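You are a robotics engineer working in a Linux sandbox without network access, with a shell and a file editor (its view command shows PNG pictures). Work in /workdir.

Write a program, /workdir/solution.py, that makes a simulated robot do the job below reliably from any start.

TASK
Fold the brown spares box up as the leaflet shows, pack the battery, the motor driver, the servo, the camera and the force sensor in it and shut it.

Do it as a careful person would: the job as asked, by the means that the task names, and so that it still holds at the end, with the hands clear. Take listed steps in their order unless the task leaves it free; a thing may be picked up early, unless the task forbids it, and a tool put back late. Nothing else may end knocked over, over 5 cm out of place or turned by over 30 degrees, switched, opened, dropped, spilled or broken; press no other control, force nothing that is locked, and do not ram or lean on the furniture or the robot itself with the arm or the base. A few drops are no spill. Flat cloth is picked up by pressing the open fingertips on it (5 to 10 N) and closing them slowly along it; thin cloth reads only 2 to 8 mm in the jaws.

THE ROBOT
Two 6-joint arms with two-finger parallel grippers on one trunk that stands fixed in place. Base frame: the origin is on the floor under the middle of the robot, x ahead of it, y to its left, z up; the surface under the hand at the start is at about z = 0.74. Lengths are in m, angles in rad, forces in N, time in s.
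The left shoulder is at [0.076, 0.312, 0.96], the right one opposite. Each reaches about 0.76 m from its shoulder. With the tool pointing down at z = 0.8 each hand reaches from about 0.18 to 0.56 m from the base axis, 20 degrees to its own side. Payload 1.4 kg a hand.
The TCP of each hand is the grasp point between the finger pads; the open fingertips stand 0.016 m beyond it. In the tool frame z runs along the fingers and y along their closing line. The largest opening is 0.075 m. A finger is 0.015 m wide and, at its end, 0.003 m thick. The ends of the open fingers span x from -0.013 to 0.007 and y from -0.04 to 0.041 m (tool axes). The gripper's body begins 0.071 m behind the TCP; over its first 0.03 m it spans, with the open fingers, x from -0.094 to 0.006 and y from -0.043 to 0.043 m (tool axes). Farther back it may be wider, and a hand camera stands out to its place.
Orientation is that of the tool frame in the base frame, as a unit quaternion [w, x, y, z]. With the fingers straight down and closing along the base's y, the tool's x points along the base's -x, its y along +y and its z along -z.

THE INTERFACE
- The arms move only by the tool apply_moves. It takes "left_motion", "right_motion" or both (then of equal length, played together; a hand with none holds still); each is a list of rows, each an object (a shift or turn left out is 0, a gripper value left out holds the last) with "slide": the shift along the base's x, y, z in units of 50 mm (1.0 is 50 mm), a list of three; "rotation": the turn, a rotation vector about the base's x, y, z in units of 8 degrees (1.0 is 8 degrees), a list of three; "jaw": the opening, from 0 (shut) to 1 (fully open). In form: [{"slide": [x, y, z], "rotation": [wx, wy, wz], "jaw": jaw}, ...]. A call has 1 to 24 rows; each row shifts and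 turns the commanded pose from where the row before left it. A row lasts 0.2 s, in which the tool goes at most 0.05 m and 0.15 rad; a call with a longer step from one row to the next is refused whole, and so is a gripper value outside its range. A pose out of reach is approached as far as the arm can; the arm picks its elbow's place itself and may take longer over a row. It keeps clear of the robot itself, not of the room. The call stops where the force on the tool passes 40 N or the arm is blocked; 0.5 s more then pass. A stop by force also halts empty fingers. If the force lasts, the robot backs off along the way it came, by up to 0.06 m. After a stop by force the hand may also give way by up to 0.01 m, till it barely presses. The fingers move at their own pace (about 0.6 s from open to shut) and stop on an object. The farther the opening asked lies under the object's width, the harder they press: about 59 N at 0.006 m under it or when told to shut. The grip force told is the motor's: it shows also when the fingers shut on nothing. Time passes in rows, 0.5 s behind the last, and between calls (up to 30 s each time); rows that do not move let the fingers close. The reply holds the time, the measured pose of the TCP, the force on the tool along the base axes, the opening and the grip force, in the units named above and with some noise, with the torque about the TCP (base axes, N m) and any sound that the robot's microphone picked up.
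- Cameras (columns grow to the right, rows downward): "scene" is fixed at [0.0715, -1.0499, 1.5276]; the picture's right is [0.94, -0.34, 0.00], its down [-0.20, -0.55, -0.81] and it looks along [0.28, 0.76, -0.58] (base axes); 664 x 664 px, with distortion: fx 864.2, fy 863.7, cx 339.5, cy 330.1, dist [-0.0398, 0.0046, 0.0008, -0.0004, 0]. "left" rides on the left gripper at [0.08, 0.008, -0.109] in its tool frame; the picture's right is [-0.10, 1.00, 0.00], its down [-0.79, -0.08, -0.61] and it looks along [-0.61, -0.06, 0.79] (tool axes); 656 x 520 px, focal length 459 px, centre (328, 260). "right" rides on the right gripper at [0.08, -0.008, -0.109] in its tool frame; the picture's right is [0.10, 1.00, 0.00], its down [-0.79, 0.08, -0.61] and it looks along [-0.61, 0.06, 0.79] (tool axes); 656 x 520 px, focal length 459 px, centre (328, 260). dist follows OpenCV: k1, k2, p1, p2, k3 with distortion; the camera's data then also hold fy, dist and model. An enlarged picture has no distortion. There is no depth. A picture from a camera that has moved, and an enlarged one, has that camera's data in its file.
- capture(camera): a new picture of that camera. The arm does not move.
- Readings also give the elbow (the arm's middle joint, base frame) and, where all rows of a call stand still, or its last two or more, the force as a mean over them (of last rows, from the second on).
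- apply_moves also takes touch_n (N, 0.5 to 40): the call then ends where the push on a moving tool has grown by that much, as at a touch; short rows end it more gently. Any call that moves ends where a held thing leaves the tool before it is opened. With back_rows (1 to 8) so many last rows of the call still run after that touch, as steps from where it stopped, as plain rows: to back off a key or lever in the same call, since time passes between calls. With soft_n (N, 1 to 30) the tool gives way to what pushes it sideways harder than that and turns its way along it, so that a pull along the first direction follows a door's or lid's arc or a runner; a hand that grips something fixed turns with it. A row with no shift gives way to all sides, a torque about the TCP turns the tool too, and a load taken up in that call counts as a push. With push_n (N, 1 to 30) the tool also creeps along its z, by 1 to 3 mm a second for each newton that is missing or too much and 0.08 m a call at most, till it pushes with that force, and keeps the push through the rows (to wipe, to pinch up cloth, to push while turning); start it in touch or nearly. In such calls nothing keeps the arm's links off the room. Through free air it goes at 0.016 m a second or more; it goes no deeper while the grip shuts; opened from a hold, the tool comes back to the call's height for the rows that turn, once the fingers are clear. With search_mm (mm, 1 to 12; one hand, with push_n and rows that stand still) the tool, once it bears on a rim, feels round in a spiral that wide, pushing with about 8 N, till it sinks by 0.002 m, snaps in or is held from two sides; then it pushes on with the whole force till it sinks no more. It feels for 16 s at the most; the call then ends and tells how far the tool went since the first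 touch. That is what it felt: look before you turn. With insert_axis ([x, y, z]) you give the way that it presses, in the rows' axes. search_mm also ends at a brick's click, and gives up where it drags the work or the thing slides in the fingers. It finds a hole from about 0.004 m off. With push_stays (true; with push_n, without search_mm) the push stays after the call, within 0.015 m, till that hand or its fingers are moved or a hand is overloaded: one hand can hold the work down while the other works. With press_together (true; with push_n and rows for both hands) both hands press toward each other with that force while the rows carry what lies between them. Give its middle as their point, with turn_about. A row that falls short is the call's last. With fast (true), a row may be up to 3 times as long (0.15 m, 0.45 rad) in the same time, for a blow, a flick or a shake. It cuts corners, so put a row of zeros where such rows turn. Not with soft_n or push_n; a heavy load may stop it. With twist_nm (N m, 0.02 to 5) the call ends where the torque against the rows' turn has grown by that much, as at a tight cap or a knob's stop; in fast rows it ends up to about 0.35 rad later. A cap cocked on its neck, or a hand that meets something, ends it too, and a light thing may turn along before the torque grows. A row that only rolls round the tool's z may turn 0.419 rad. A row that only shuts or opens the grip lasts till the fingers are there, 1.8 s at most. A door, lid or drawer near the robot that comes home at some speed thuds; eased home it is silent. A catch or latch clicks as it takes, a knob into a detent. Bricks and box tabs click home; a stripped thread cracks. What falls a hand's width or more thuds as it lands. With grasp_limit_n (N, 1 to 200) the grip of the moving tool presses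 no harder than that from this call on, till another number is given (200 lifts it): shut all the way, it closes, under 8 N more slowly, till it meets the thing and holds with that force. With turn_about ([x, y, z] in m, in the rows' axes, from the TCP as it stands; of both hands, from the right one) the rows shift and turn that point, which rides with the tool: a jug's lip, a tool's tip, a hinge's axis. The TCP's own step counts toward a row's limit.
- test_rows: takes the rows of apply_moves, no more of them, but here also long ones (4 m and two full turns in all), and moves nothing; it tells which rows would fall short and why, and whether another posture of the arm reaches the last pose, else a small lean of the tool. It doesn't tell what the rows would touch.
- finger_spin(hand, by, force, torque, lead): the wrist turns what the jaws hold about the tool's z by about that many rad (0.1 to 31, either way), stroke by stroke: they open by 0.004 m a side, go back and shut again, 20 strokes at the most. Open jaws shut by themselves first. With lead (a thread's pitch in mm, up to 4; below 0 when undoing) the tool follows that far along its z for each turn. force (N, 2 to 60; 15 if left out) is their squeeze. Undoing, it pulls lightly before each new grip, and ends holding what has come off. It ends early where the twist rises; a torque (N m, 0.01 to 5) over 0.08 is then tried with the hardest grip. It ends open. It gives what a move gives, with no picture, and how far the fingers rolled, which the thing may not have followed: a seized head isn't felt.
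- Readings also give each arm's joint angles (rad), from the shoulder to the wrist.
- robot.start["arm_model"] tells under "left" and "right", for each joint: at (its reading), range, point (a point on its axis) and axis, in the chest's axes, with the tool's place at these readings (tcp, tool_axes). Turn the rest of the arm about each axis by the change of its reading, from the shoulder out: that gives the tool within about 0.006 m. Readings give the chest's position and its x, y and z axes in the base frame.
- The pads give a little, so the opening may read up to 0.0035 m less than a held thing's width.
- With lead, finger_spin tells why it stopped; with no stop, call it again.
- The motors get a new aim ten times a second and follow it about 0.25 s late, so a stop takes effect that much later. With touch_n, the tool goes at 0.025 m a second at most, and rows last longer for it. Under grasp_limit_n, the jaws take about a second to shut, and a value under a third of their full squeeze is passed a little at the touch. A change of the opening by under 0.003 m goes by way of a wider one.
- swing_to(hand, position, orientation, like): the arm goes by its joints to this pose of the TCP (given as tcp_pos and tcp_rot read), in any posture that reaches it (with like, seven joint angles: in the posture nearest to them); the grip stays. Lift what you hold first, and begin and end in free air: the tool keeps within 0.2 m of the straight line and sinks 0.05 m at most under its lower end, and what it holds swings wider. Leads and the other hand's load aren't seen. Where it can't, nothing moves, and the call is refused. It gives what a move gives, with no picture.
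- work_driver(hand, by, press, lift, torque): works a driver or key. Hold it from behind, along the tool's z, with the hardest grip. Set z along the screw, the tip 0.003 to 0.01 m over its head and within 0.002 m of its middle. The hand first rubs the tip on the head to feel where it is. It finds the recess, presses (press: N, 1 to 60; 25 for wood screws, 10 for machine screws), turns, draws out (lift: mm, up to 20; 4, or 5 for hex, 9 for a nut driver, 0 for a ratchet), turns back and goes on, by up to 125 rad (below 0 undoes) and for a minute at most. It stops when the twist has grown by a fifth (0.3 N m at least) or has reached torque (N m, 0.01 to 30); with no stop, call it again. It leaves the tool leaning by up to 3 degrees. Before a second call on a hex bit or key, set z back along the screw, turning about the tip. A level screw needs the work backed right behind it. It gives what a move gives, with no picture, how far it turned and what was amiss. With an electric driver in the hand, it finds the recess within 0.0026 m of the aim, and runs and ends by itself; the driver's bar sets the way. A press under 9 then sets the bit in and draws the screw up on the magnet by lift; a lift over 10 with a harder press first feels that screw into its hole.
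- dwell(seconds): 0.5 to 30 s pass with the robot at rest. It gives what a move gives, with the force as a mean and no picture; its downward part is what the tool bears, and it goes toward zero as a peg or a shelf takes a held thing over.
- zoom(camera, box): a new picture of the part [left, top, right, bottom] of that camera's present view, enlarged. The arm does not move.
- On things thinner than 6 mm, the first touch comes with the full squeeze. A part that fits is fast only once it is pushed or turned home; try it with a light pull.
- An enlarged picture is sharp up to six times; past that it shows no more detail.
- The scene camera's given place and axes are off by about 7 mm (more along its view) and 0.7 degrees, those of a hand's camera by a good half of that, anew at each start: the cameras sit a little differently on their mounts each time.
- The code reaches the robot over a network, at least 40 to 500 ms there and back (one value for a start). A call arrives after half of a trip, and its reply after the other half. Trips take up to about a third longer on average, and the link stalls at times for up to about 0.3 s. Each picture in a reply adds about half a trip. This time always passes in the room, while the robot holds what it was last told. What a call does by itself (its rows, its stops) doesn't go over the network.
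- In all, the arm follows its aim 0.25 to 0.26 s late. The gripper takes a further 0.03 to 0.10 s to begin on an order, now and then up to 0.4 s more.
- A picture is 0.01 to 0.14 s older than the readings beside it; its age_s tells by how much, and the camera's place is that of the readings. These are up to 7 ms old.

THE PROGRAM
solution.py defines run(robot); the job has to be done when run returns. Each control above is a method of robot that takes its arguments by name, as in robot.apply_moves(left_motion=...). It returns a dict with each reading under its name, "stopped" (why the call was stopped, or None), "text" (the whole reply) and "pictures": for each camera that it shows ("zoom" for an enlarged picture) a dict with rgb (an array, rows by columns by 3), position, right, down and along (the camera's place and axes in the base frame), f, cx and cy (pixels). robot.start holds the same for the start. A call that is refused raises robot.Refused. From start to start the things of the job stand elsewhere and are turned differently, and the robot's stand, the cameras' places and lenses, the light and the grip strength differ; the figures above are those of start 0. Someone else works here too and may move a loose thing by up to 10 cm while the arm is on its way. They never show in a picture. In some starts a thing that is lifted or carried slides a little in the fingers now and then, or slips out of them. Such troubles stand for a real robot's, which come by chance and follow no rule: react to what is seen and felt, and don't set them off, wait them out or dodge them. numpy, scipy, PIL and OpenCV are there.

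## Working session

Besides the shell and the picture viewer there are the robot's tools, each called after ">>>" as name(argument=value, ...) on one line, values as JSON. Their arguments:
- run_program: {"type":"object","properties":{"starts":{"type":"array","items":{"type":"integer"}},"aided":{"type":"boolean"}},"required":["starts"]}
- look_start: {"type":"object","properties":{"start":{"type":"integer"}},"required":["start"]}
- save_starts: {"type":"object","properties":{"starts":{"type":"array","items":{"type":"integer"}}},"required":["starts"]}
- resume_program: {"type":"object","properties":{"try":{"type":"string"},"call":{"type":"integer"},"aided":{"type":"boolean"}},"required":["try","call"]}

Start 0 reads:
t: 0.0
left_tcp_pos: [0.2497, 0.4807, 0.9521]
left_tcp_rot: [-0.003, -0.003, 1.0, 0.003]
left_ft_force: [-0.2, -0.3, 0.2]
left_torque: [0.0, -0.05, -0.03]
left_grip_width: 0.0749
left_grasp_force: 0.0
left_joint angles: [-0.654, 0.096, 0.0, 1.838, 1.208, 1.578, -0.649]
left_elbow: [0.0974, 0.3282, 1.2226]
right_tcp_pos: [0.3138, -0.1141, 0.9524]
right_tcp_rot: [0.0, -0.003, 1.0, 0.003]
right_ft_force: [-0.1, -0.6, -0.3]
right_torque: [0.0, 0.03, -0.02]
right_grip_width: 0.0752
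right_grasp_force: 0.3
right_joint angles: [0.555, 0.302, 0.0, 1.587, 1.248, 1.564, 0.552]
right_elbow: [0.1453, -0.2465, 1.2096]
chest position: [-0.0001, -0.0001, 0.96]
chest axes: [[1.0, 0.0, 0.0], [0.0, 1.0, 0.0], [0.0, 0.0, 1.0]]
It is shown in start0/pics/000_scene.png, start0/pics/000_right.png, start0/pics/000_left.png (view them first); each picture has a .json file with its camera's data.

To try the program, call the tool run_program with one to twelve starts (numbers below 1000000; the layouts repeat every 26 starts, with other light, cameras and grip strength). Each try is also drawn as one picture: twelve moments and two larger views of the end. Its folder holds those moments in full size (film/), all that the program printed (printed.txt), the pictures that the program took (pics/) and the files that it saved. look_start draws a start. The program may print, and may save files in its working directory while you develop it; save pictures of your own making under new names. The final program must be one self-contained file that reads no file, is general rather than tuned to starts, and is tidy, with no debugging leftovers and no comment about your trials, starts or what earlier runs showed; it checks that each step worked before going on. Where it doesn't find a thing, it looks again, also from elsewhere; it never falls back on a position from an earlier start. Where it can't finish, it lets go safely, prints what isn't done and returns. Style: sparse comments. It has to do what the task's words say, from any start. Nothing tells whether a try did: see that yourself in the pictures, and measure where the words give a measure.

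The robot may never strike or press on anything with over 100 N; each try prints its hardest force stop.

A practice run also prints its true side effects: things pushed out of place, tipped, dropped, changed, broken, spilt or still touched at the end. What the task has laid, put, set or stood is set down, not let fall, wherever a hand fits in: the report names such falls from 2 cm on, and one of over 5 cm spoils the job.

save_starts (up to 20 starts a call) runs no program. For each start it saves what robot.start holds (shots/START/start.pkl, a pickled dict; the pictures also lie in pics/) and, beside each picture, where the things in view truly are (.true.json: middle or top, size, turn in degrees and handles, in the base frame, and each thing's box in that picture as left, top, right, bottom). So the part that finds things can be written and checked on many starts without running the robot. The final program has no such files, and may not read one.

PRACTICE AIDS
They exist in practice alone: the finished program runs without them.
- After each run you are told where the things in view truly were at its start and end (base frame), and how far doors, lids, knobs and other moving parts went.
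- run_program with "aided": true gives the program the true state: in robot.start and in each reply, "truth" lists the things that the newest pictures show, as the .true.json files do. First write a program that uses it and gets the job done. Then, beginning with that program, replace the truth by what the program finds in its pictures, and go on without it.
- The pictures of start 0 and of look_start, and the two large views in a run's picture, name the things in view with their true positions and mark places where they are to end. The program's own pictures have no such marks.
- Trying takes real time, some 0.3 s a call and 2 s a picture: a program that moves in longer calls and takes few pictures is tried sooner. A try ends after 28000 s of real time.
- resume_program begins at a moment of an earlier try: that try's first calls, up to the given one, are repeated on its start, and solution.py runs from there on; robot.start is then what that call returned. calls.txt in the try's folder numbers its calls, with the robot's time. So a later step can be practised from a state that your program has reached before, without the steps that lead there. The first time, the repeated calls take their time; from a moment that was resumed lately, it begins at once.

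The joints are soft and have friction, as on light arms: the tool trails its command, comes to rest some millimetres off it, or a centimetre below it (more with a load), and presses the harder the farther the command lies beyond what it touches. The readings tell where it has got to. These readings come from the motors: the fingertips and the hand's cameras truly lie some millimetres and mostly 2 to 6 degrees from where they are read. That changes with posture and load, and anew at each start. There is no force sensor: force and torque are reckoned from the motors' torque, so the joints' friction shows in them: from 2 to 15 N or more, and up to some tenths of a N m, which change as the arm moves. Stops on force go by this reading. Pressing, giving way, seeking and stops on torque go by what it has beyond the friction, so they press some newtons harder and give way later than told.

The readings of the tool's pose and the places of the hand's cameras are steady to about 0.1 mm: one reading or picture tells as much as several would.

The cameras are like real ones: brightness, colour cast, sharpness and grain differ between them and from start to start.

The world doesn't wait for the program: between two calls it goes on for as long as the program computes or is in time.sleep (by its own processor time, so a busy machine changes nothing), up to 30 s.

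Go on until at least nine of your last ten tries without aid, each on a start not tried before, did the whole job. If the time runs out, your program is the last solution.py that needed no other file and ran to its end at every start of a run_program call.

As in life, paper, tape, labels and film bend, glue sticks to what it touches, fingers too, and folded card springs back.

```bash
cd /workdir; ls -laR . | head -50; for f in start0/pics/*.json; do echo $f; cat $f; echo; done; nproc; free -g
```

```text
.:
total 16
drwxr-xr-x  4 agent agent 4096 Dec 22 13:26 .
drwxr-xr-x 22 root  root  4096 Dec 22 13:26 ..
drwxr-xr-x  2 agent agent 4096 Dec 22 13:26 pics
drwxr-xr-x  3 agent agent 4096 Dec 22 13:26 start0

./pics:
total 8
drwxr-xr-x 2 agent agent 4096 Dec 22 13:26 .
drwxr-xr-x 4 agent agent 4096 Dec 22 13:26 ..

./start0:
total 12
drwxr-xr-x 3 agent agent 4096 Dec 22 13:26 .
drwxr-xr-x 4 agent agent 4096 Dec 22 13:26 ..
drwxr-xr-x 2 agent agent 4096 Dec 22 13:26 pics

./start0/pics:
total 1300
drwxr-xr-x 2 agent agent   4096 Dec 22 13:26 .
drwxr-xr-x 3 agent agent   4096 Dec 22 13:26 ..
-rw-r--r-- 1 agent agent    198 Jan  1  1970 000_left.json
-rw-r--r-- 1 agent agent 347042 Jan  1  1970 000_left.png
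-rw-r--r-- 1 agent agent    198 Jan  1  1970 000_right.json
-rw-r--r-- 1 agent agent 385032 Jan  1  1970 000_right.png
-rw-r--r-- 1 agent agent    277 Jan  1  1970 000_scene.json
-rw-r--r-- 1 agent agent 571035 Jan  1  1970 000_scene.png
start0/pics/000_left.json
{"position": [0.1709, 0.4878, 1.0618], "right": [0.0912, 0.9958, 0.0042], "down": [0.7907, -0.075, 0.6077], "along": [0.6055, -0.0521, -0.7941], "f": 459.0, "cx": 328.0, "cy": 260.0, "age_s": 0.103}
start0/pics/000_right.json
{"position": [0.2325, -0.1238, 1.0618], "right": [-0.1025, 0.9947, 0.0071], "down": [0.7864, 0.0766, 0.613], "along": [0.6092, 0.0684, -0.7901], "f": 459.0, "cx": 328.0, "cy": 260.0, "age_s": 0.125}
start0/pics/000_scene.json
{"position": [0.0715, -1.0499, 1.5276], "right": [0.9408, -0.339, 0.0], "down": [-0.1979, -0.5493, -0.8118], "along": [0.2752, 0.7638, -0.5839], "f": 864.2, "cx": 339.5, "cy": 330.1, "fy": 863.7, "dist": [-0.0398, 0.0046, 0.0008, -0.0004, 0], "model": "radial", "age_s": 0.104}
2
               total        used        free      shared  buff/cache   available
Mem:               3           0           3           0           0           3
Swap:              0           0           0
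```

View /workdir/start0/pics/000_scene.png

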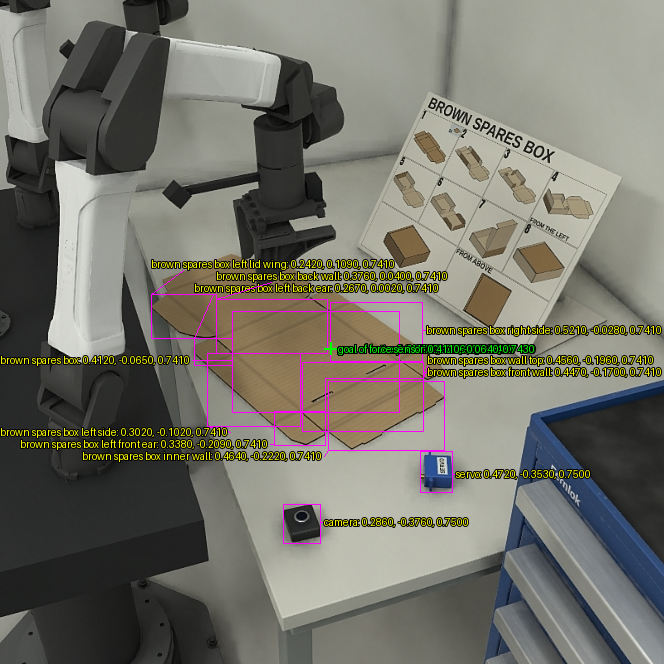

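View /workdir/start0/pics/000_right.png

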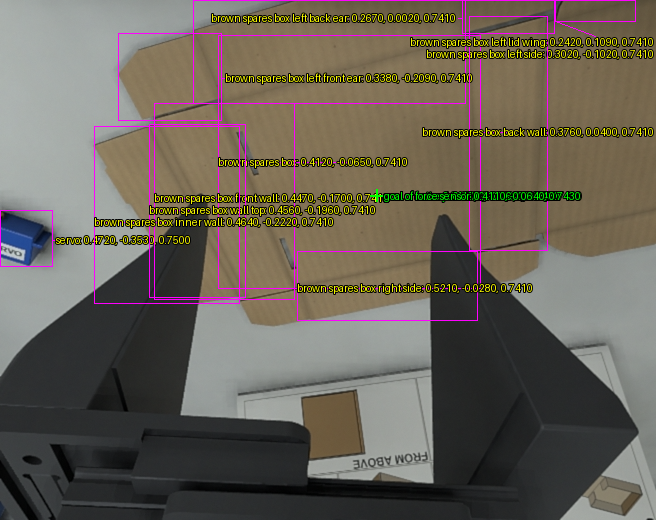

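View /workdir/start0/pics/000_left.png

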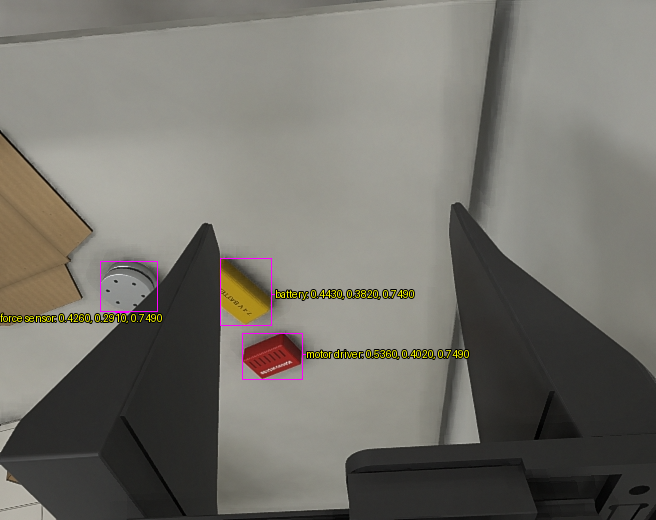

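>>> save_starts(starts=[0,1,2,3,4,5,6,7,8,9,10,11,12])

```text
shots/0: start.pkl, pics/000_scene.true.json, pics/000_right.true.json, pics/000_left.true.json
shots/1: start.pkl, pics/000_scene.true.json, pics/000_right.true.json, pics/000_left.true.json
shots/2: start.pkl, pics/000_scene.true.json, pics/000_right.true.json, pics/000_left.true.json
shots/3: start.pkl, pics/000_scene.true.json, pics/000_right.true.json, pics/000_left.true.json
shots/4: start.pkl, pics/000_scene.true.json, pics/000_right.true.json, pics/000_left.true.json
shots/5: start.pkl, pics/000_scene.true.json, pics/000_right.true.json, pics/000_left.true.json
shots/6: start.pkl, pics/000_scene.true.json, pics/000_right.true.json, pics/000_left.true.json
shots/7: start.pkl, pics/000_scene.true.json, pics/000_right.true.json, pics/000_left.true.json
shots/8: start.pkl, pics/000_scene.true.json, pics/000_right.true.json, pics/000_left.true.json
shots/9: start.pkl, pics/000_scene.true.json, pics/000_right.true.json, pics/000_left.true.json
shots/10: start.pkl, pics/000_scene.true.json, pics/000_right.true.json, pics/000_left.true.json
shots/11: start.pkl, pics/000_scene.true.json, pics/000_right.true.json, pics/000_left.true.json
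shots/12: start.pkl, pics/000_scene.true.json, pics/000_right.true.json, pics/000_left.true.json
```

```bash
cd /workdir; cat > solution.py <<'EOF'
import numpy as np
def run(robot):
    s = robot.start
    print({k:(v if k not in('pictures',) else None) for k,v in s.items()})
    r = robot.zoom(camera="scene", box=[350,80,630,360])
    print(r['text'])
    for b in ([400,100,500,200],[470,130,570,230],[520,160,620,260],[380,150,480,250],[460,200,580,320],[370,210,470,310],[440,240,540,340]):
        r = robot.zoom(camera="scene", box=b)
EOF
```

```text
(no output)
```

>>> run_program(starts=[0], aided=true)

```text
start 0: the program ran to its end; ended at 2 s after 8 calls; force stops 0; side effects: none; picture: runs/002_start0/film.png
truly, at the start (base frame, m): brown spares box middle [0.412, -0.065, 0.741], turned 19.0 degrees; battery middle [0.443, 0.382, 0.749], turned -148.0 degrees; brown spares box inside top [0.411, -0.064, 0.743], turned 19.0 degrees; motor driver middle [0.536, 0.402, 0.749], turned 115.0 degrees; servo middle [0.472, -0.353, 0.75], turned 67.0 degrees; camera middle [0.286, -0.376, 0.75], turned 87.0 degrees; force sensor middle [0.426, 0.291, 0.749], turned -47.0 degrees; brown spares box left side middle [0.302, -0.102, 0.741], turned to 0.0 degrees (shut 90.0, open 0.0); brown spares box left front ear middle [0.338, -0.209, 0.741], turned to -0.0 degrees (shut 90.0, open 0.0); brown spares box left back ear middle [0.267, 0.002, 0.741], turned to 0.0 degrees (shut 90.0, open 0.0); brown spares box front wall middle [0.447, -0.17, 0.741], turned to -0.0 degrees (shut 90.0, open 0.0); brown spares box back wall middle [0.376, 0.04, 0.741], turned to -0.0 degrees (shut 90.0, open 0.0); brown spares box wall top middle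 [0.456, -0.196, 0.741], turned to -0.0 degrees (shut 90.0, open 0.0); brown spares box inner wall middle [0.464, -0.222, 0.741], turned to 0.0 degrees (shut 90.0, open 0.0); brown spares box right side middle [0.521, -0.028, 0.741], turned to 0.0 degrees (shut 90.0, open 0.0); brown spares box left lid wing middle [0.242, 0.109, 0.741], turned to 0.0 degrees (shut 90.0, open 0.0)
truly, at the end (base frame, m): brown spares box middle [0.412, -0.065, 0.741], turned 19.0 degrees; battery middle [0.443, 0.382, 0.749], turned -148.0 degrees; brown spares box inside top [0.411, -0.064, 0.743], turned 19.0 degrees; motor driver middle [0.536, 0.402, 0.749], turned 115.0 degrees; servo middle [0.472, -0.353, 0.75], turned 67.0 degrees; camera middle [0.286, -0.376, 0.75], turned 87.0 degrees; force sensor middle [0.426, 0.291, 0.749], turned -47.0 degrees; brown spares box left side middle [0.302, -0.102, 0.741], turned to 0.0 degrees (shut 90.0, open 0.0); brown spares box left front ear middle [0.338, -0.209, 0.741], turned to -0.0 degrees (shut 90.0, open 0.0); brown spares box left back ear middle [0.267, 0.002, 0.741], turned to 0.0 degrees (shut 90.0, open 0.0); brown spares box front wall middle [0.447, -0.17, 0.741], turned to -0.0 degrees (shut 90.0, open 0.0); brown spares box back wall middle [0.376, 0.04, 0.741], turned to -0.0 degrees (shut 90.0, open 0.0); brown spares box wall top middle [0.456, -0.196, 0.741], turned to -0.0 degrees (shut 90.0, open 0.0); brown spares box inner wall middle [0.464, -0.222, 0.741], turned to 0.0 degrees (shut 90.0, open 0.0); brown spares box right side middle [0.521, -0.028, 0.741], turned to 0.0 degrees (shut 90.0, open 0.0); brown spares box left lid wing middle [0.242, 0.109, 0.741], turned to 0.0 degrees (shut 90.0, open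 0.0)
truly, parts that move: brown spares box left side turns from 90 (shut) to 0 (open) degrees: 0 at the start, 0 to 0 on the way, 0 at the end; brown spares box left front ear turns from 90 (shut) to 0 (open) degrees: -0 at the start, -0 to -0 on the way, -0 at the end; brown spares box left back ear turns from 90 (shut) to 0 (open) degrees: 0 at the start, 0 to 0 on the way, 0 at the end; brown spares box front wall turns from 90 (shut) to 0 (open) degrees: -0 at the start, -0 to -0 on the way, -0 at the end; brown spares box back wall turns from 90 (shut) to 0 (open) degrees: -0 at the start, -0 to -0 on the way, -0 at the end; brown spares box wall top turns from 90 (shut) to 0 (open) degrees: -0 at the start, -0 to -0 on the way, -0 at the end; brown spares box inner wall turns from 90 (shut) to 0 (open) degrees: 0 at the start, 0 to 0 on the way, 0 at the end; brown spares box right side turns from 90 (shut) to 0 (open) degrees: 0 at the start, 0 to 0 on the way, 0 at the end
84, 0.017, 0.741], 'now': -0.0, 'shut_open': [90.0, 0.0]}, {'name': 'brown spares box wall top', 'centre': [0.456, -0.196, 0.741], 'moves': 'turns', 'axis': [-0.95, -0.32, 0.0], 'pivot': [0.455, -0.193, 0.741], 'now': -0.0, 'shut_open': [90.0, 0.0]}, {'name': 'brown spares box inner wall', 'centre': [0.464, -0.222, 0.741], 'handles': [[0.469, -0.237, 0.741]], 'moves': 'turns', 'axis': [-0.95, -0.32, 0.0], 'pivot': [0.457, -0.199, 0.741], 'now': 0.0, 'shut_open': [90.0, 0.0]}, {'name': 'brown spares box right side', 'centre': [0.521, -0.028, 0.741], 'moves': 'turns', 'axis': [0.32, -0.95, 0.0], 'pivot': [0.498, -0.036, 0.741], 'now': 0.0, 'shut_open': [90.0, 0.0]}, {'name': 'brown spares box left lid wing', 'centre': [0.242, 0.109, 0.741], 'handles': [[0.225, 0.115, 0.741]], 'moves': 'turns',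 'axis': [-0.32, 0.95, 0.0], 'pivot': [0.26, 0.112, 0.741], 'now': 0.0, 'shut_open': [90.0, 0.0]}], 'pictures': None, 'arm_model': {'left': {'at': [-0.65467, 0.09582, 0.0, 1.83748, 1.20847, 1.5783, -0.64926], 'range': [[-2.58309, 3.01942], [-1.53589, 2.05949], [0.0, 0.0], [0.03491, 3.05433], [-1.53589, 1.53589], [0.03491, 3.10669], [-2.05949, 2.05949]], 'point': [[0.06, 0.3, -0.0409], [0.0759, 0.3122, 0.0], [0.0759, 0.3122, 0.0], [0.0959, 0.3275, 0.2628], [0.2945, 0.48, 0.232], [0.3258, 0.504, 0.158], [0.2943, 0.4802, 0.1227]], 'axis': [[0.0, 0.0, -1.0], [-0.6089, 0.7932, 0.0], [0.0, 0.0, 0.0], [-0.6089, 0.7932, 0.0], [-0.6089, 0.7932, 0.0], [0.7932, 0.6089, -0.0003], [0.0048, -0.0058, 1.0]], 'slides': [False, False, False, False, False, False, False], 'tcp': [0.2497, 0.4807, -0.0081], 'tool_axes': [[-1.0, -0.0055, 0.0048], [-0.0055, 1.0, 0.0058], [-0.0048, 0.0058, -1.0]]}, 'right': {'at': [0.55536, 0.30107, 0.0, 1.58738, 1.24861, 1.56451, 0.551], 'range': [[-2.58309, 3.01942], [-1.53589, 2.05949], [0.0, 0.0], [0.03491, 3.05433], [-1.53589, 1.53589], [0.03491, 3.10669], [-2.05949, 2.05949]], 'point': [[0.06, -0.3, -0.0409], [0.077, -0.2894, 0.0], [0.077, -0.2894, 0.0], [0.1435, -0.2481, 0.2521], [0.3572, -0.1155, 0.2326], [0.391, -0.0946, 0.1588], [0.3575, -0.1151, 0.1233]], 'axis': [[0.0, 0.0, 1.0], [-0.5273, 0.8497, 0.0], [0.0, 0.0, 0.0], [-0.5273, 0.8497, 0.0], [-0.5273, 0.8497, 0.0], [-0.8497, -0.5273, -0.0046], [0.0006, 0.0078, -1.0]], 'slides': [False, False, False, False, False, False, False], 'tcp': [0.3136, -0.1143, -0.0077], 'tool_axes': [[-1.0, -0.0044, -0.0006], [-0.0044, 1.0, 0.0078], [0.0006, 0.0078, -1.0]]}}}
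2.35 times; it has an f, cx and cy of its own
```

```bash
cd /workdir; ls -R runs/002_start0 | head -50; cat runs/002_start0/printed.txt; cat runs/002_start0/calls.txt; cat shots/0/pics/000_right.true.json
```

```text
runs/002_start0:
calls.txt
film
film.png
pics
printed.txt
solution.py

runs/002_start0/film:
00_0s.png
01_0s.png
02_0s.png
03_0s.png
04_0s.png
05_0s.png
06_2s.png
07_2s.png
08_2s.png
09_2s.png
10_2s.png
11_2s.png

runs/002_start0/pics:
000_left.json
000_left.png
000_right.json
000_right.png
000_scene.json
000_scene.png
001_zoom.json
001_zoom.png
002_zoom.json
002_zoom.png
003_zoom.json
003_zoom.png
004_zoom.json
004_zoom.png
005_zoom.json
005_zoom.png
006_zoom.json
006_zoom.png
007_zoom.json
007_zoom.png
008_zoom.json
008_zoom.png
{'stopped': None, 'text': 't: 0.0\nleft_tcp_pos: [0.2497, 0.4807, 0.9521]\nleft_tcp_rot: [-0.003, -0.003, 1.0, 0.003]\nleft_ft_force: [-0.2, -0.3, 0.2]\nleft_torque: [0.0, -0.05, -0.03]\nleft_grip_width: 0.0749\nleft_grasp_force: 0.0\nleft_joint angles: [-0.654, 0.096, 0.0, 1.838, 1.208, 1.578, -0.649]\nleft_elbow: [0.0974, 0.3282, 1.2226]\nright_tcp_pos: [0.3138, -0.1141, 0.9524]\nright_tcp_rot: [0.0, -0.003, 1.0, 0.003]\nright_ft_force: [-0.1, -0.6, -0.3]\nright_torque: [0.0, 0.03, -0.02]\nright_grip_width: 0.0752\nright_grasp_force: 0.3\nright_joint angles: [0.555, 0.302, 0.0, 1.587, 1.248, 1.564, 0.552]\nright_elbow: [0.1453, -0.2465, 1.2096]\nchest position: [-0.0001, -0.0001, 0.96]\nchest axes: [[1.0, 0.0, 0.0], [0.0, 1.0, 0.0], [0.0, 0.0, 1.0]]', 't': 0.0, 'left_tcp_pos': [0.2497, 0.4807, 0.9521], 'left_tcp_rot': [-0.003, -0.003, 1.0, 0.003], 'left_ft_force': [-0.2, -0.3, 0.2], 'left_torque': [0.0, -0.05, -0.03], 'left_grip_width': 0.0749, 'left_grasp_force': 0.0, 'left_joint angles': [-0.654, 0.096, 0.0, 1.838, 1.208, 1.578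, -0.649], 'left_elbow': [0.0974, 0.3282, 1.2226], 'right_tcp_pos': [0.3138, -0.1141, 0.9524], 'right_tcp_rot': [0.0, -0.003, 1.0, 0.003], 'right_ft_force': [-0.1, -0.6, -0.3], 'right_torque': [0.0, 0.03, -0.02], 'right_grip_width': 0.0752, 'right_grasp_force': 0.3, 'right_joint angles': [0.555, 0.302, 0.0, 1.587, 1.248, 1.564, 0.552], 'right_elbow': [0.1453, -0.2465, 1.2096], 'chest position': [-0.0001, -0.0001, 0.96], 'chest axes': [[1.0, 0.0, 0.0], [0.0, 1.0, 0.0], [0.0, 0.0, 1.0]], 'truth': [{'name': 'brown spares box', 'centre': [0.412, -0.065, 0.741], 'size': [0.183, 0.173, 0.003], 'yaw': 19.0, 'tilt': 0, 'foot_top_z': [0.74, 0.743]}, {'name': 'battery', 'centre': [0.443, 0.382, 0.749], 'size': [0.066, 0.034, 0.019], 'yaw': -148.0, 'tilt': 0, 'foot_top_z': [0.74, 0.759]}, {'name': 'brown spares box inside', 'top': [0.411, -0.064, 0.743], 'size': [0.156, 0.136], 'yaw': 19.0}, {'name': 'motor driver', 'centre': [0.536, 0.402, 0.749], 'size': [0.05, 0.036, 0.018], 'yaw': 115.0, 'tilt': 0, 'foot_top_z': [0.74, 0.758]}, {'name': 'servo', 'centre': [0.472, -0.353, 0.75], 'size': [0.054, 0.039, 0.02], 'yaw': 67.0, 'tilt': 0, 'foot_top_z': [0.74, 0.76]}, {'name': 'camera', 'centre': [0.286, -0.376, 0.75], 'size': [0.042, 0.036, 0.02], 'yaw': 87.0, 'tilt': 0, 'foot_top_z': [0.74, 0.76]}, {'name': 'force sensor', 'centre': [0.426, 0.291, 0.749], 'size': [0.044, 0.044, 0.019], 'yaw': -47.0, 'tilt': 0, 'foot_top_z': [0.74, 0.759]}, {'name': 'brown spares box left side', 'centre': [0.302, -0.102, 0.741], 'moves': 'turns', 'axis': [-0.32, 0.95, 0.0], 'pivot': [0.325, -0.095, 0.741], 'now': 0.0, 'shut_open': [90.0, 0.0]}, {'name': 'brown spares box left front ear', 'centre': [0.338, -0.209, 0.741], 'handles': [[0.355, -0.227, 0.741]], 'moves': 'turns', 'axis': [-0.95, -0.32, 0.0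], 'pivot': [0.328, -0.181, 0.741], 'now': -0.0, 'shut_open': [90.0, 0.0]}, {'name': 'brown spares box left back ear', 'centre': [0.267, 0.002, 0.741], 'handles': [[0.27, 0.025, 0.741]], 'moves': 'turns', 'axis': [0.95, 0.32, 0.0], 'pivot': [0.275, -0.024, 0.741], 'now': 0.0, 'shut_open': [90.0, 0.0]}, {'name': 'brown spares box front wall', 'centre': [0.447, -0.17, 0.741], 'moves': 'turns', 'axis': [-0.95, -0.32, 0.0], 'pivot': [0.439, -0.147, 0.741], 'now': -0.0, 'shut_open': [90.0, 0.0]}, {'name': 'brown spares box back wall', 'centre': [0.376, 0.04, 0.741], 'moves': 'turns', 'axis': [0.95, 0.32, 0.0], 'pivot': [0.384, 0.017, 0.741], 'now': -0.0, 'shut_open': [90.0, 0.0]}, {'name': 'brown spares box wall top', 'centre': [0.456, -0.196, 0.741], 'moves': 'turns', 'axis': [-0.95, -0.32, 0.0], 'pivot': [0.455, -0.193, 0.741], 'now': -0.0, 'shut_open': [90.0, 0.0]}, {'name': 'brown spares box inner wall', 'centre': [0.464, -0.222, 0.741], 'handles': [[0.469, -0.237, 0.741]], 'moves': 'turns', 'axis': [-0.95, -0.32, 0.0], 'pivot': [0.457, -0.199, 0.741], 'now': 0.0, 'shut_open': [90.0, 0.0]}, {'name': 'brown spares box right side', 'centre': [0.521, -0.028, 0.741], 'moves': 'turns', 'axis': [0.32, -0.95, 0.0], 'pivot': [0.498, -0.036, 0.741], 'now': 0.0, 'shut_open': [90.0, 0.0]}, {'name': 'brown spares box left lid wing', 'centre': [0.242, 0.109, 0.741], 'handles': [[0.225, 0.115, 0.741]], 'moves': 'turns', 'axis': [-0.32, 0.95, 0.0], 'pivot': [0.26, 0.112, 0.741], 'now': 0.0, 'shut_open': [90.0, 0.0]}], 'pictures': None, 'arm_model': {'left': {'at': [-0.65467, 0.09582, 0.0, 1.83748, 1.20847, 1.5783, -0.64926], 'range': [[-2.58309, 3.01942], [-1.53589, 2.05949], [0.0, 0.0], [0.03491, 3.05433], [-1.53589, 1.53589], [0.03491, 3.10669], [-2.05949, 2.05949]], 'point': [[0.06,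 0.3, -0.0409], [0.0759, 0.3122, 0.0], [0.0759, 0.3122, 0.0], [0.0959, 0.3275, 0.2628], [0.2945, 0.48, 0.232], [0.3258, 0.504, 0.158], [0.2943, 0.4802, 0.1227]], 'axis': [[0.0, 0.0, -1.0], [-0.6089, 0.7932, 0.0], [0.0, 0.0, 0.0], [-0.6089, 0.7932, 0.0], [-0.6089, 0.7932, 0.0], [0.7932, 0.6089, -0.0003], [0.0048, -0.0058, 1.0]], 'slides': [False, False, False, False, False, False, False], 'tcp': [0.2497, 0.4807, -0.0081], 'tool_axes': [[-1.0, -0.0055, 0.0048], [-0.0055, 1.0, 0.0058], [-0.0048, 0.0058, -1.0]]}, 'right': {'at': [0.55536, 0.30107, 0.0, 1.58738, 1.24861, 1.56451, 0.551], 'range': [[-2.58309, 3.01942], [-1.53589, 2.05949], [0.0, 0.0], [0.03491, 3.05433], [-1.53589, 1.53589], [0.03491, 3.10669], [-2.05949, 2.05949]], 'point': [[0.06, -0.3, -0.0409], [0.077, -0.2894, 0.0], [0.077, -0.2894, 0.0], [0.1435, -0.2481, 0.2521], [0.3572, -0.1155, 0.2326], [0.391, -0.0946, 0.1588], [0.3575, -0.1151, 0.1233]], 'axis': [[0.0, 0.0, 1.0], [-0.5273, 0.8497, 0.0], [0.0, 0.0, 0.0], [-0.5273, 0.8497, 0.0], [-0.5273, 0.8497, 0.0], [-0.8497, -0.5273, -0.0046], [0.0006, 0.0078, -1.0]], 'slides': [False, False, False, False, False, False, False], 'tcp': [0.3136, -0.1143, -0.0077], 'tool_axes': [[-1.0, -0.0044, -0.0006], [-0.0044, 1.0, 0.0078], [0.0006, 0.0078, -1.0]]}}}
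2.35 times; it has an f, cx and cy of its own
1 0.1 s zoom
2 0.4 s zoom
3 0.7 s zoom
4 1.0 s zoom
5 1.2 s zoom
6 1.5 s zoom
7 1.8 s zoom
8 2.1 s zoom
{"time_s": 0.0, "things": [{"name": "brown spares box", "centre": [0.412, -0.065, 0.741], "size": [0.183, 0.173, 0.003], "yaw": 19.0, "tilt": 0, "foot_top_z": [0.74, 0.743], "box": [218, 35, 480, 288]}, {"name": "battery", "centre": [0.443, 0.382, 0.749], "size": [0.066, 0.034, 0.019], "yaw": -148.0, "tilt": 0, "foot_top_z": [0.74, 0.759]}, {"name": "brown spares box inside", "top": [0.411, -0.064, 0.743], "size": [0.156, 0.136], "yaw": 19.0}, {"name": "motor driver", "centre": [0.536, 0.402, 0.749], "size": [0.05, 0.036, 0.018], "yaw": 115.0, "tilt": 0, "foot_top_z": [0.74, 0.758]}, {"name": "servo", "centre": [0.472, -0.353, 0.75], "size": [0.054, 0.039, 0.02], "yaw": 67.0, "tilt": 0, "foot_top_z": [0.74, 0.76], "box": [0, 210, 52, 266]}, {"name": "camera", "centre": [0.286, -0.376, 0.75], "size": [0.042, 0.036, 0.02], "yaw": 87.0, "tilt": 0, "foot_top_z": [0.74, 0.76]}, {"name": "force sensor", "centre": [0.426, 0.291, 0.749], "size": [0.044, 0.044, 0.019], "yaw": -47.0, "tilt": 0, "foot_top_z": [0.74, 0.759]}, {"name": "brown spares box left side", "centre": [0.302, -0.102, 0.741], "moves": "turns", "axis": [-0.32, 0.95, 0.0], "pivot": [0.325, -0.095, 0.741], "now": 0.0, "shut_open": [90.0, 0.0], "box": [193, 0, 465, 103]}, {"name": "brown spares box left front ear", "centre": [0.338, -0.209, 0.741], "handles": [[0.355, -0.227, 0.741]], "moves": "turns", "axis": [-0.95, -0.32, 0.0], "pivot": [0.328, -0.181, 0.741], "now": -0.0, "shut_open": [90.0, 0.0], "box": [118, 33, 221, 120]}, {"name": "brown spares box left back ear", "centre": [0.267, 0.002, 0.741], "handles": [[0.27, 0.025, 0.741]], "moves": "turns", "axis": [0.95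, 0.32, 0.0], "pivot": [0.275, -0.024, 0.741], "now": 0.0, "shut_open": [90.0, 0.0], "box": [462, 0, 554, 33]}, {"name": "brown spares box front wall", "centre": [0.447, -0.17, 0.741], "moves": "turns", "axis": [-0.95, -0.32, 0.0], "pivot": [0.439, -0.147, 0.741], "now": -0.0, "shut_open": [90.0, 0.0], "box": [154, 103, 294, 299]}, {"name": "brown spares box back wall", "centre": [0.376, 0.04, 0.741], "moves": "turns", "axis": [0.95, 0.32, 0.0], "pivot": [0.384, 0.017, 0.741], "now": -0.0, "shut_open": [90.0, 0.0], "box": [469, 16, 547, 250]}, {"name": "brown spares box wall top", "centre": [0.456, -0.196, 0.741], "moves": "turns", "axis": [-0.95, -0.32, 0.0], "pivot": [0.455, -0.193, 0.741], "now": -0.0, "shut_open": [90.0, 0.0], "box": [149, 124, 245, 297]}, {"name": "brown spares box inner wall", "centre": [0.464, -0.222, 0.741], "handles": [[0.469, -0.237, 0.741]], "moves": "turns", "axis": [-0.95, -0.32, 0.0], "pivot": [0.457, -0.199, 0.741], "now": 0.0, "shut_open": [90.0, 0.0], "box": [94, 126, 239, 303]}, {"name": "brown spares box right side", "centre": [0.521, -0.028, 0.741], "moves": "turns", "axis": [0.32, -0.95, 0.0], "pivot": [0.498, -0.036, 0.741], "now": 0.0, "shut_open": [90.0, 0.0], "box": [297, 251, 477, 320]}, {"name": "brown spares box left lid wing", "centre": [0.242, 0.109, 0.741], "handles": [[0.225, 0.115, 0.741]], "moves": "turns", "axis": [-0.32, 0.95, 0.0], "pivot": [0.26, 0.112, 0.741], "now": 0.0, "shut_open": [90.0, 0.0], "box": [555, 0, 635, 21]}]}
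```

View /workdir/runs/002_start0/film.png

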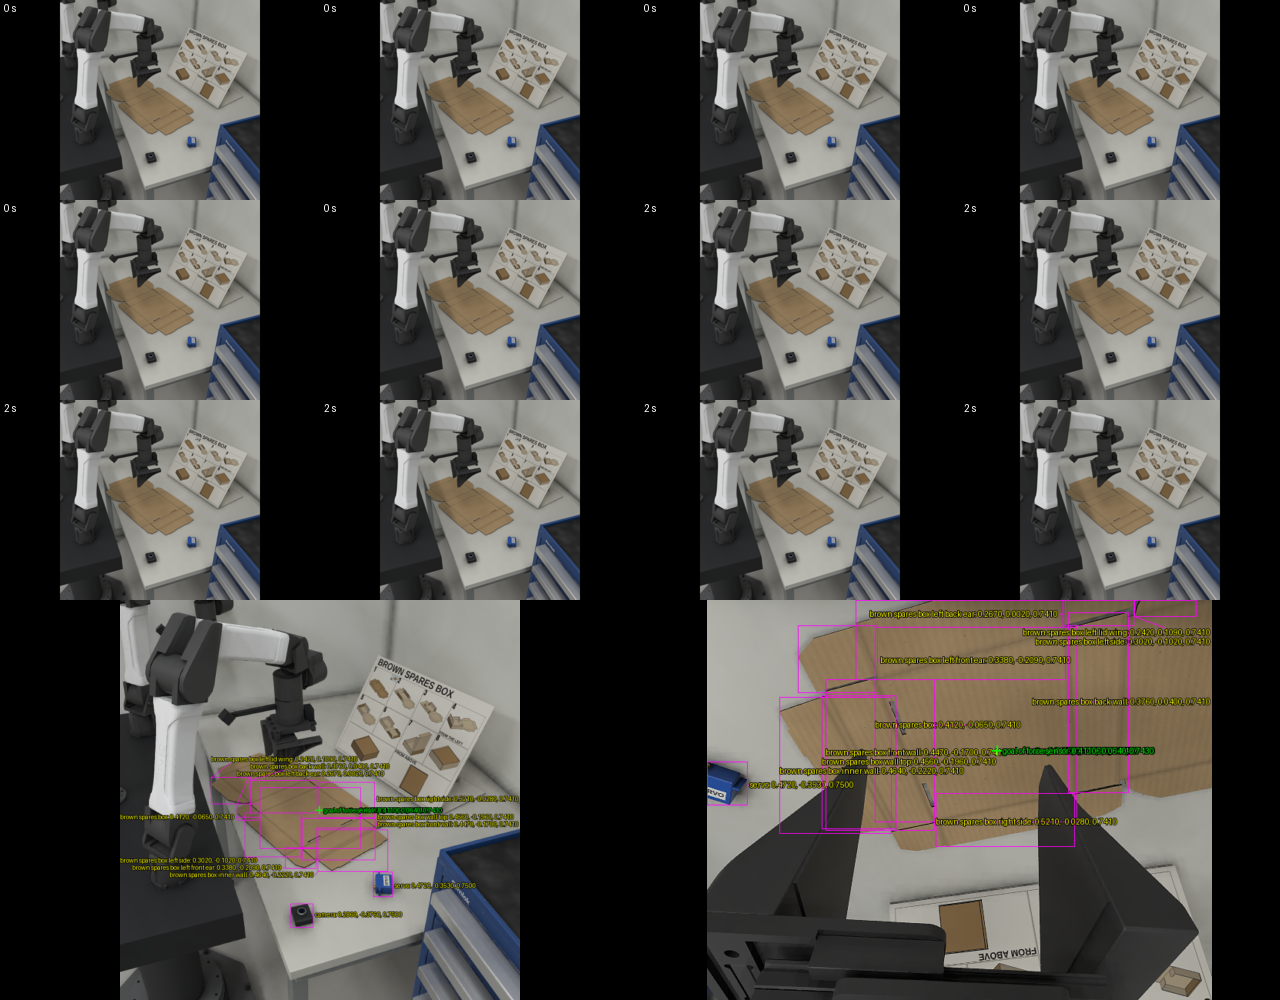

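View /workdir/runs/002_start0/pics/001_zoom.png

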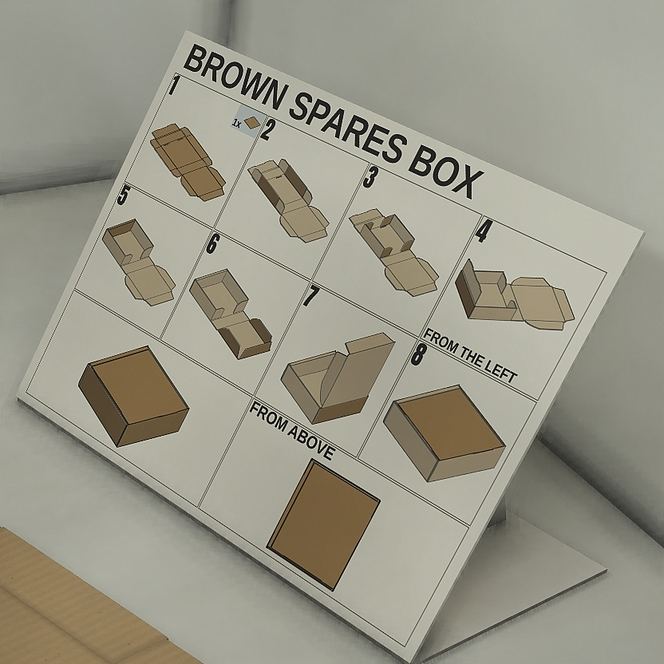

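```bash
cd /workdir; mkdir -p v tools; cat > tools/mont.py <<'EOF'
import sys, cv2, numpy as np
def mont(files, out, cols=3, w=None, label=True):
    ims=[cv2.imread(f) if isinstance(f,str) else f for f in files]
    if w is None: w=max(i.shape[1] for i in ims)
    ims=[cv2.resize(i,(w,int(i.shape[0]*w/i.shape[1])),interpolation=cv2.INTER_AREA) for i in ims]
    h=max(i.shape[0] for i in ims)
    rows=(len(ims)+cols-1)//cols
    M=np.zeros((rows*h,cols*w,3),np.uint8)
    for k,i in enumerate(ims):
        if label and isinstance(files[k],str):
            cv2.putText(i,'/'.join(files[k].split('/')[-3:]).replace('pics/','').replace('.png',''),(4,14),0,0.45,(0,255,255),1)
        M[(k//cols)*h:(k//cols)*h+i.shape[0],(k%cols)*w:(k%cols+1)*w]=i
    cv2.imwrite(out,M)
if __name__=='__main__':
    mont(sys.argv[4:],sys.argv[1],int(sys.argv[2]),int(sys.argv[3]))
EOF
python3 tools/mont.py v/a.png 3 600 runs/002_start0/pics/00[2-7]_zoom.png; python3 tools/mont.py v/b.png 4 450 shots/{1,2,3,4,5,6,7,8,9,10,11,12}/pics/000_scene.png; python3 -c "import mujoco" ; pip list 2>/dev/null
```

```text
(no output)
```

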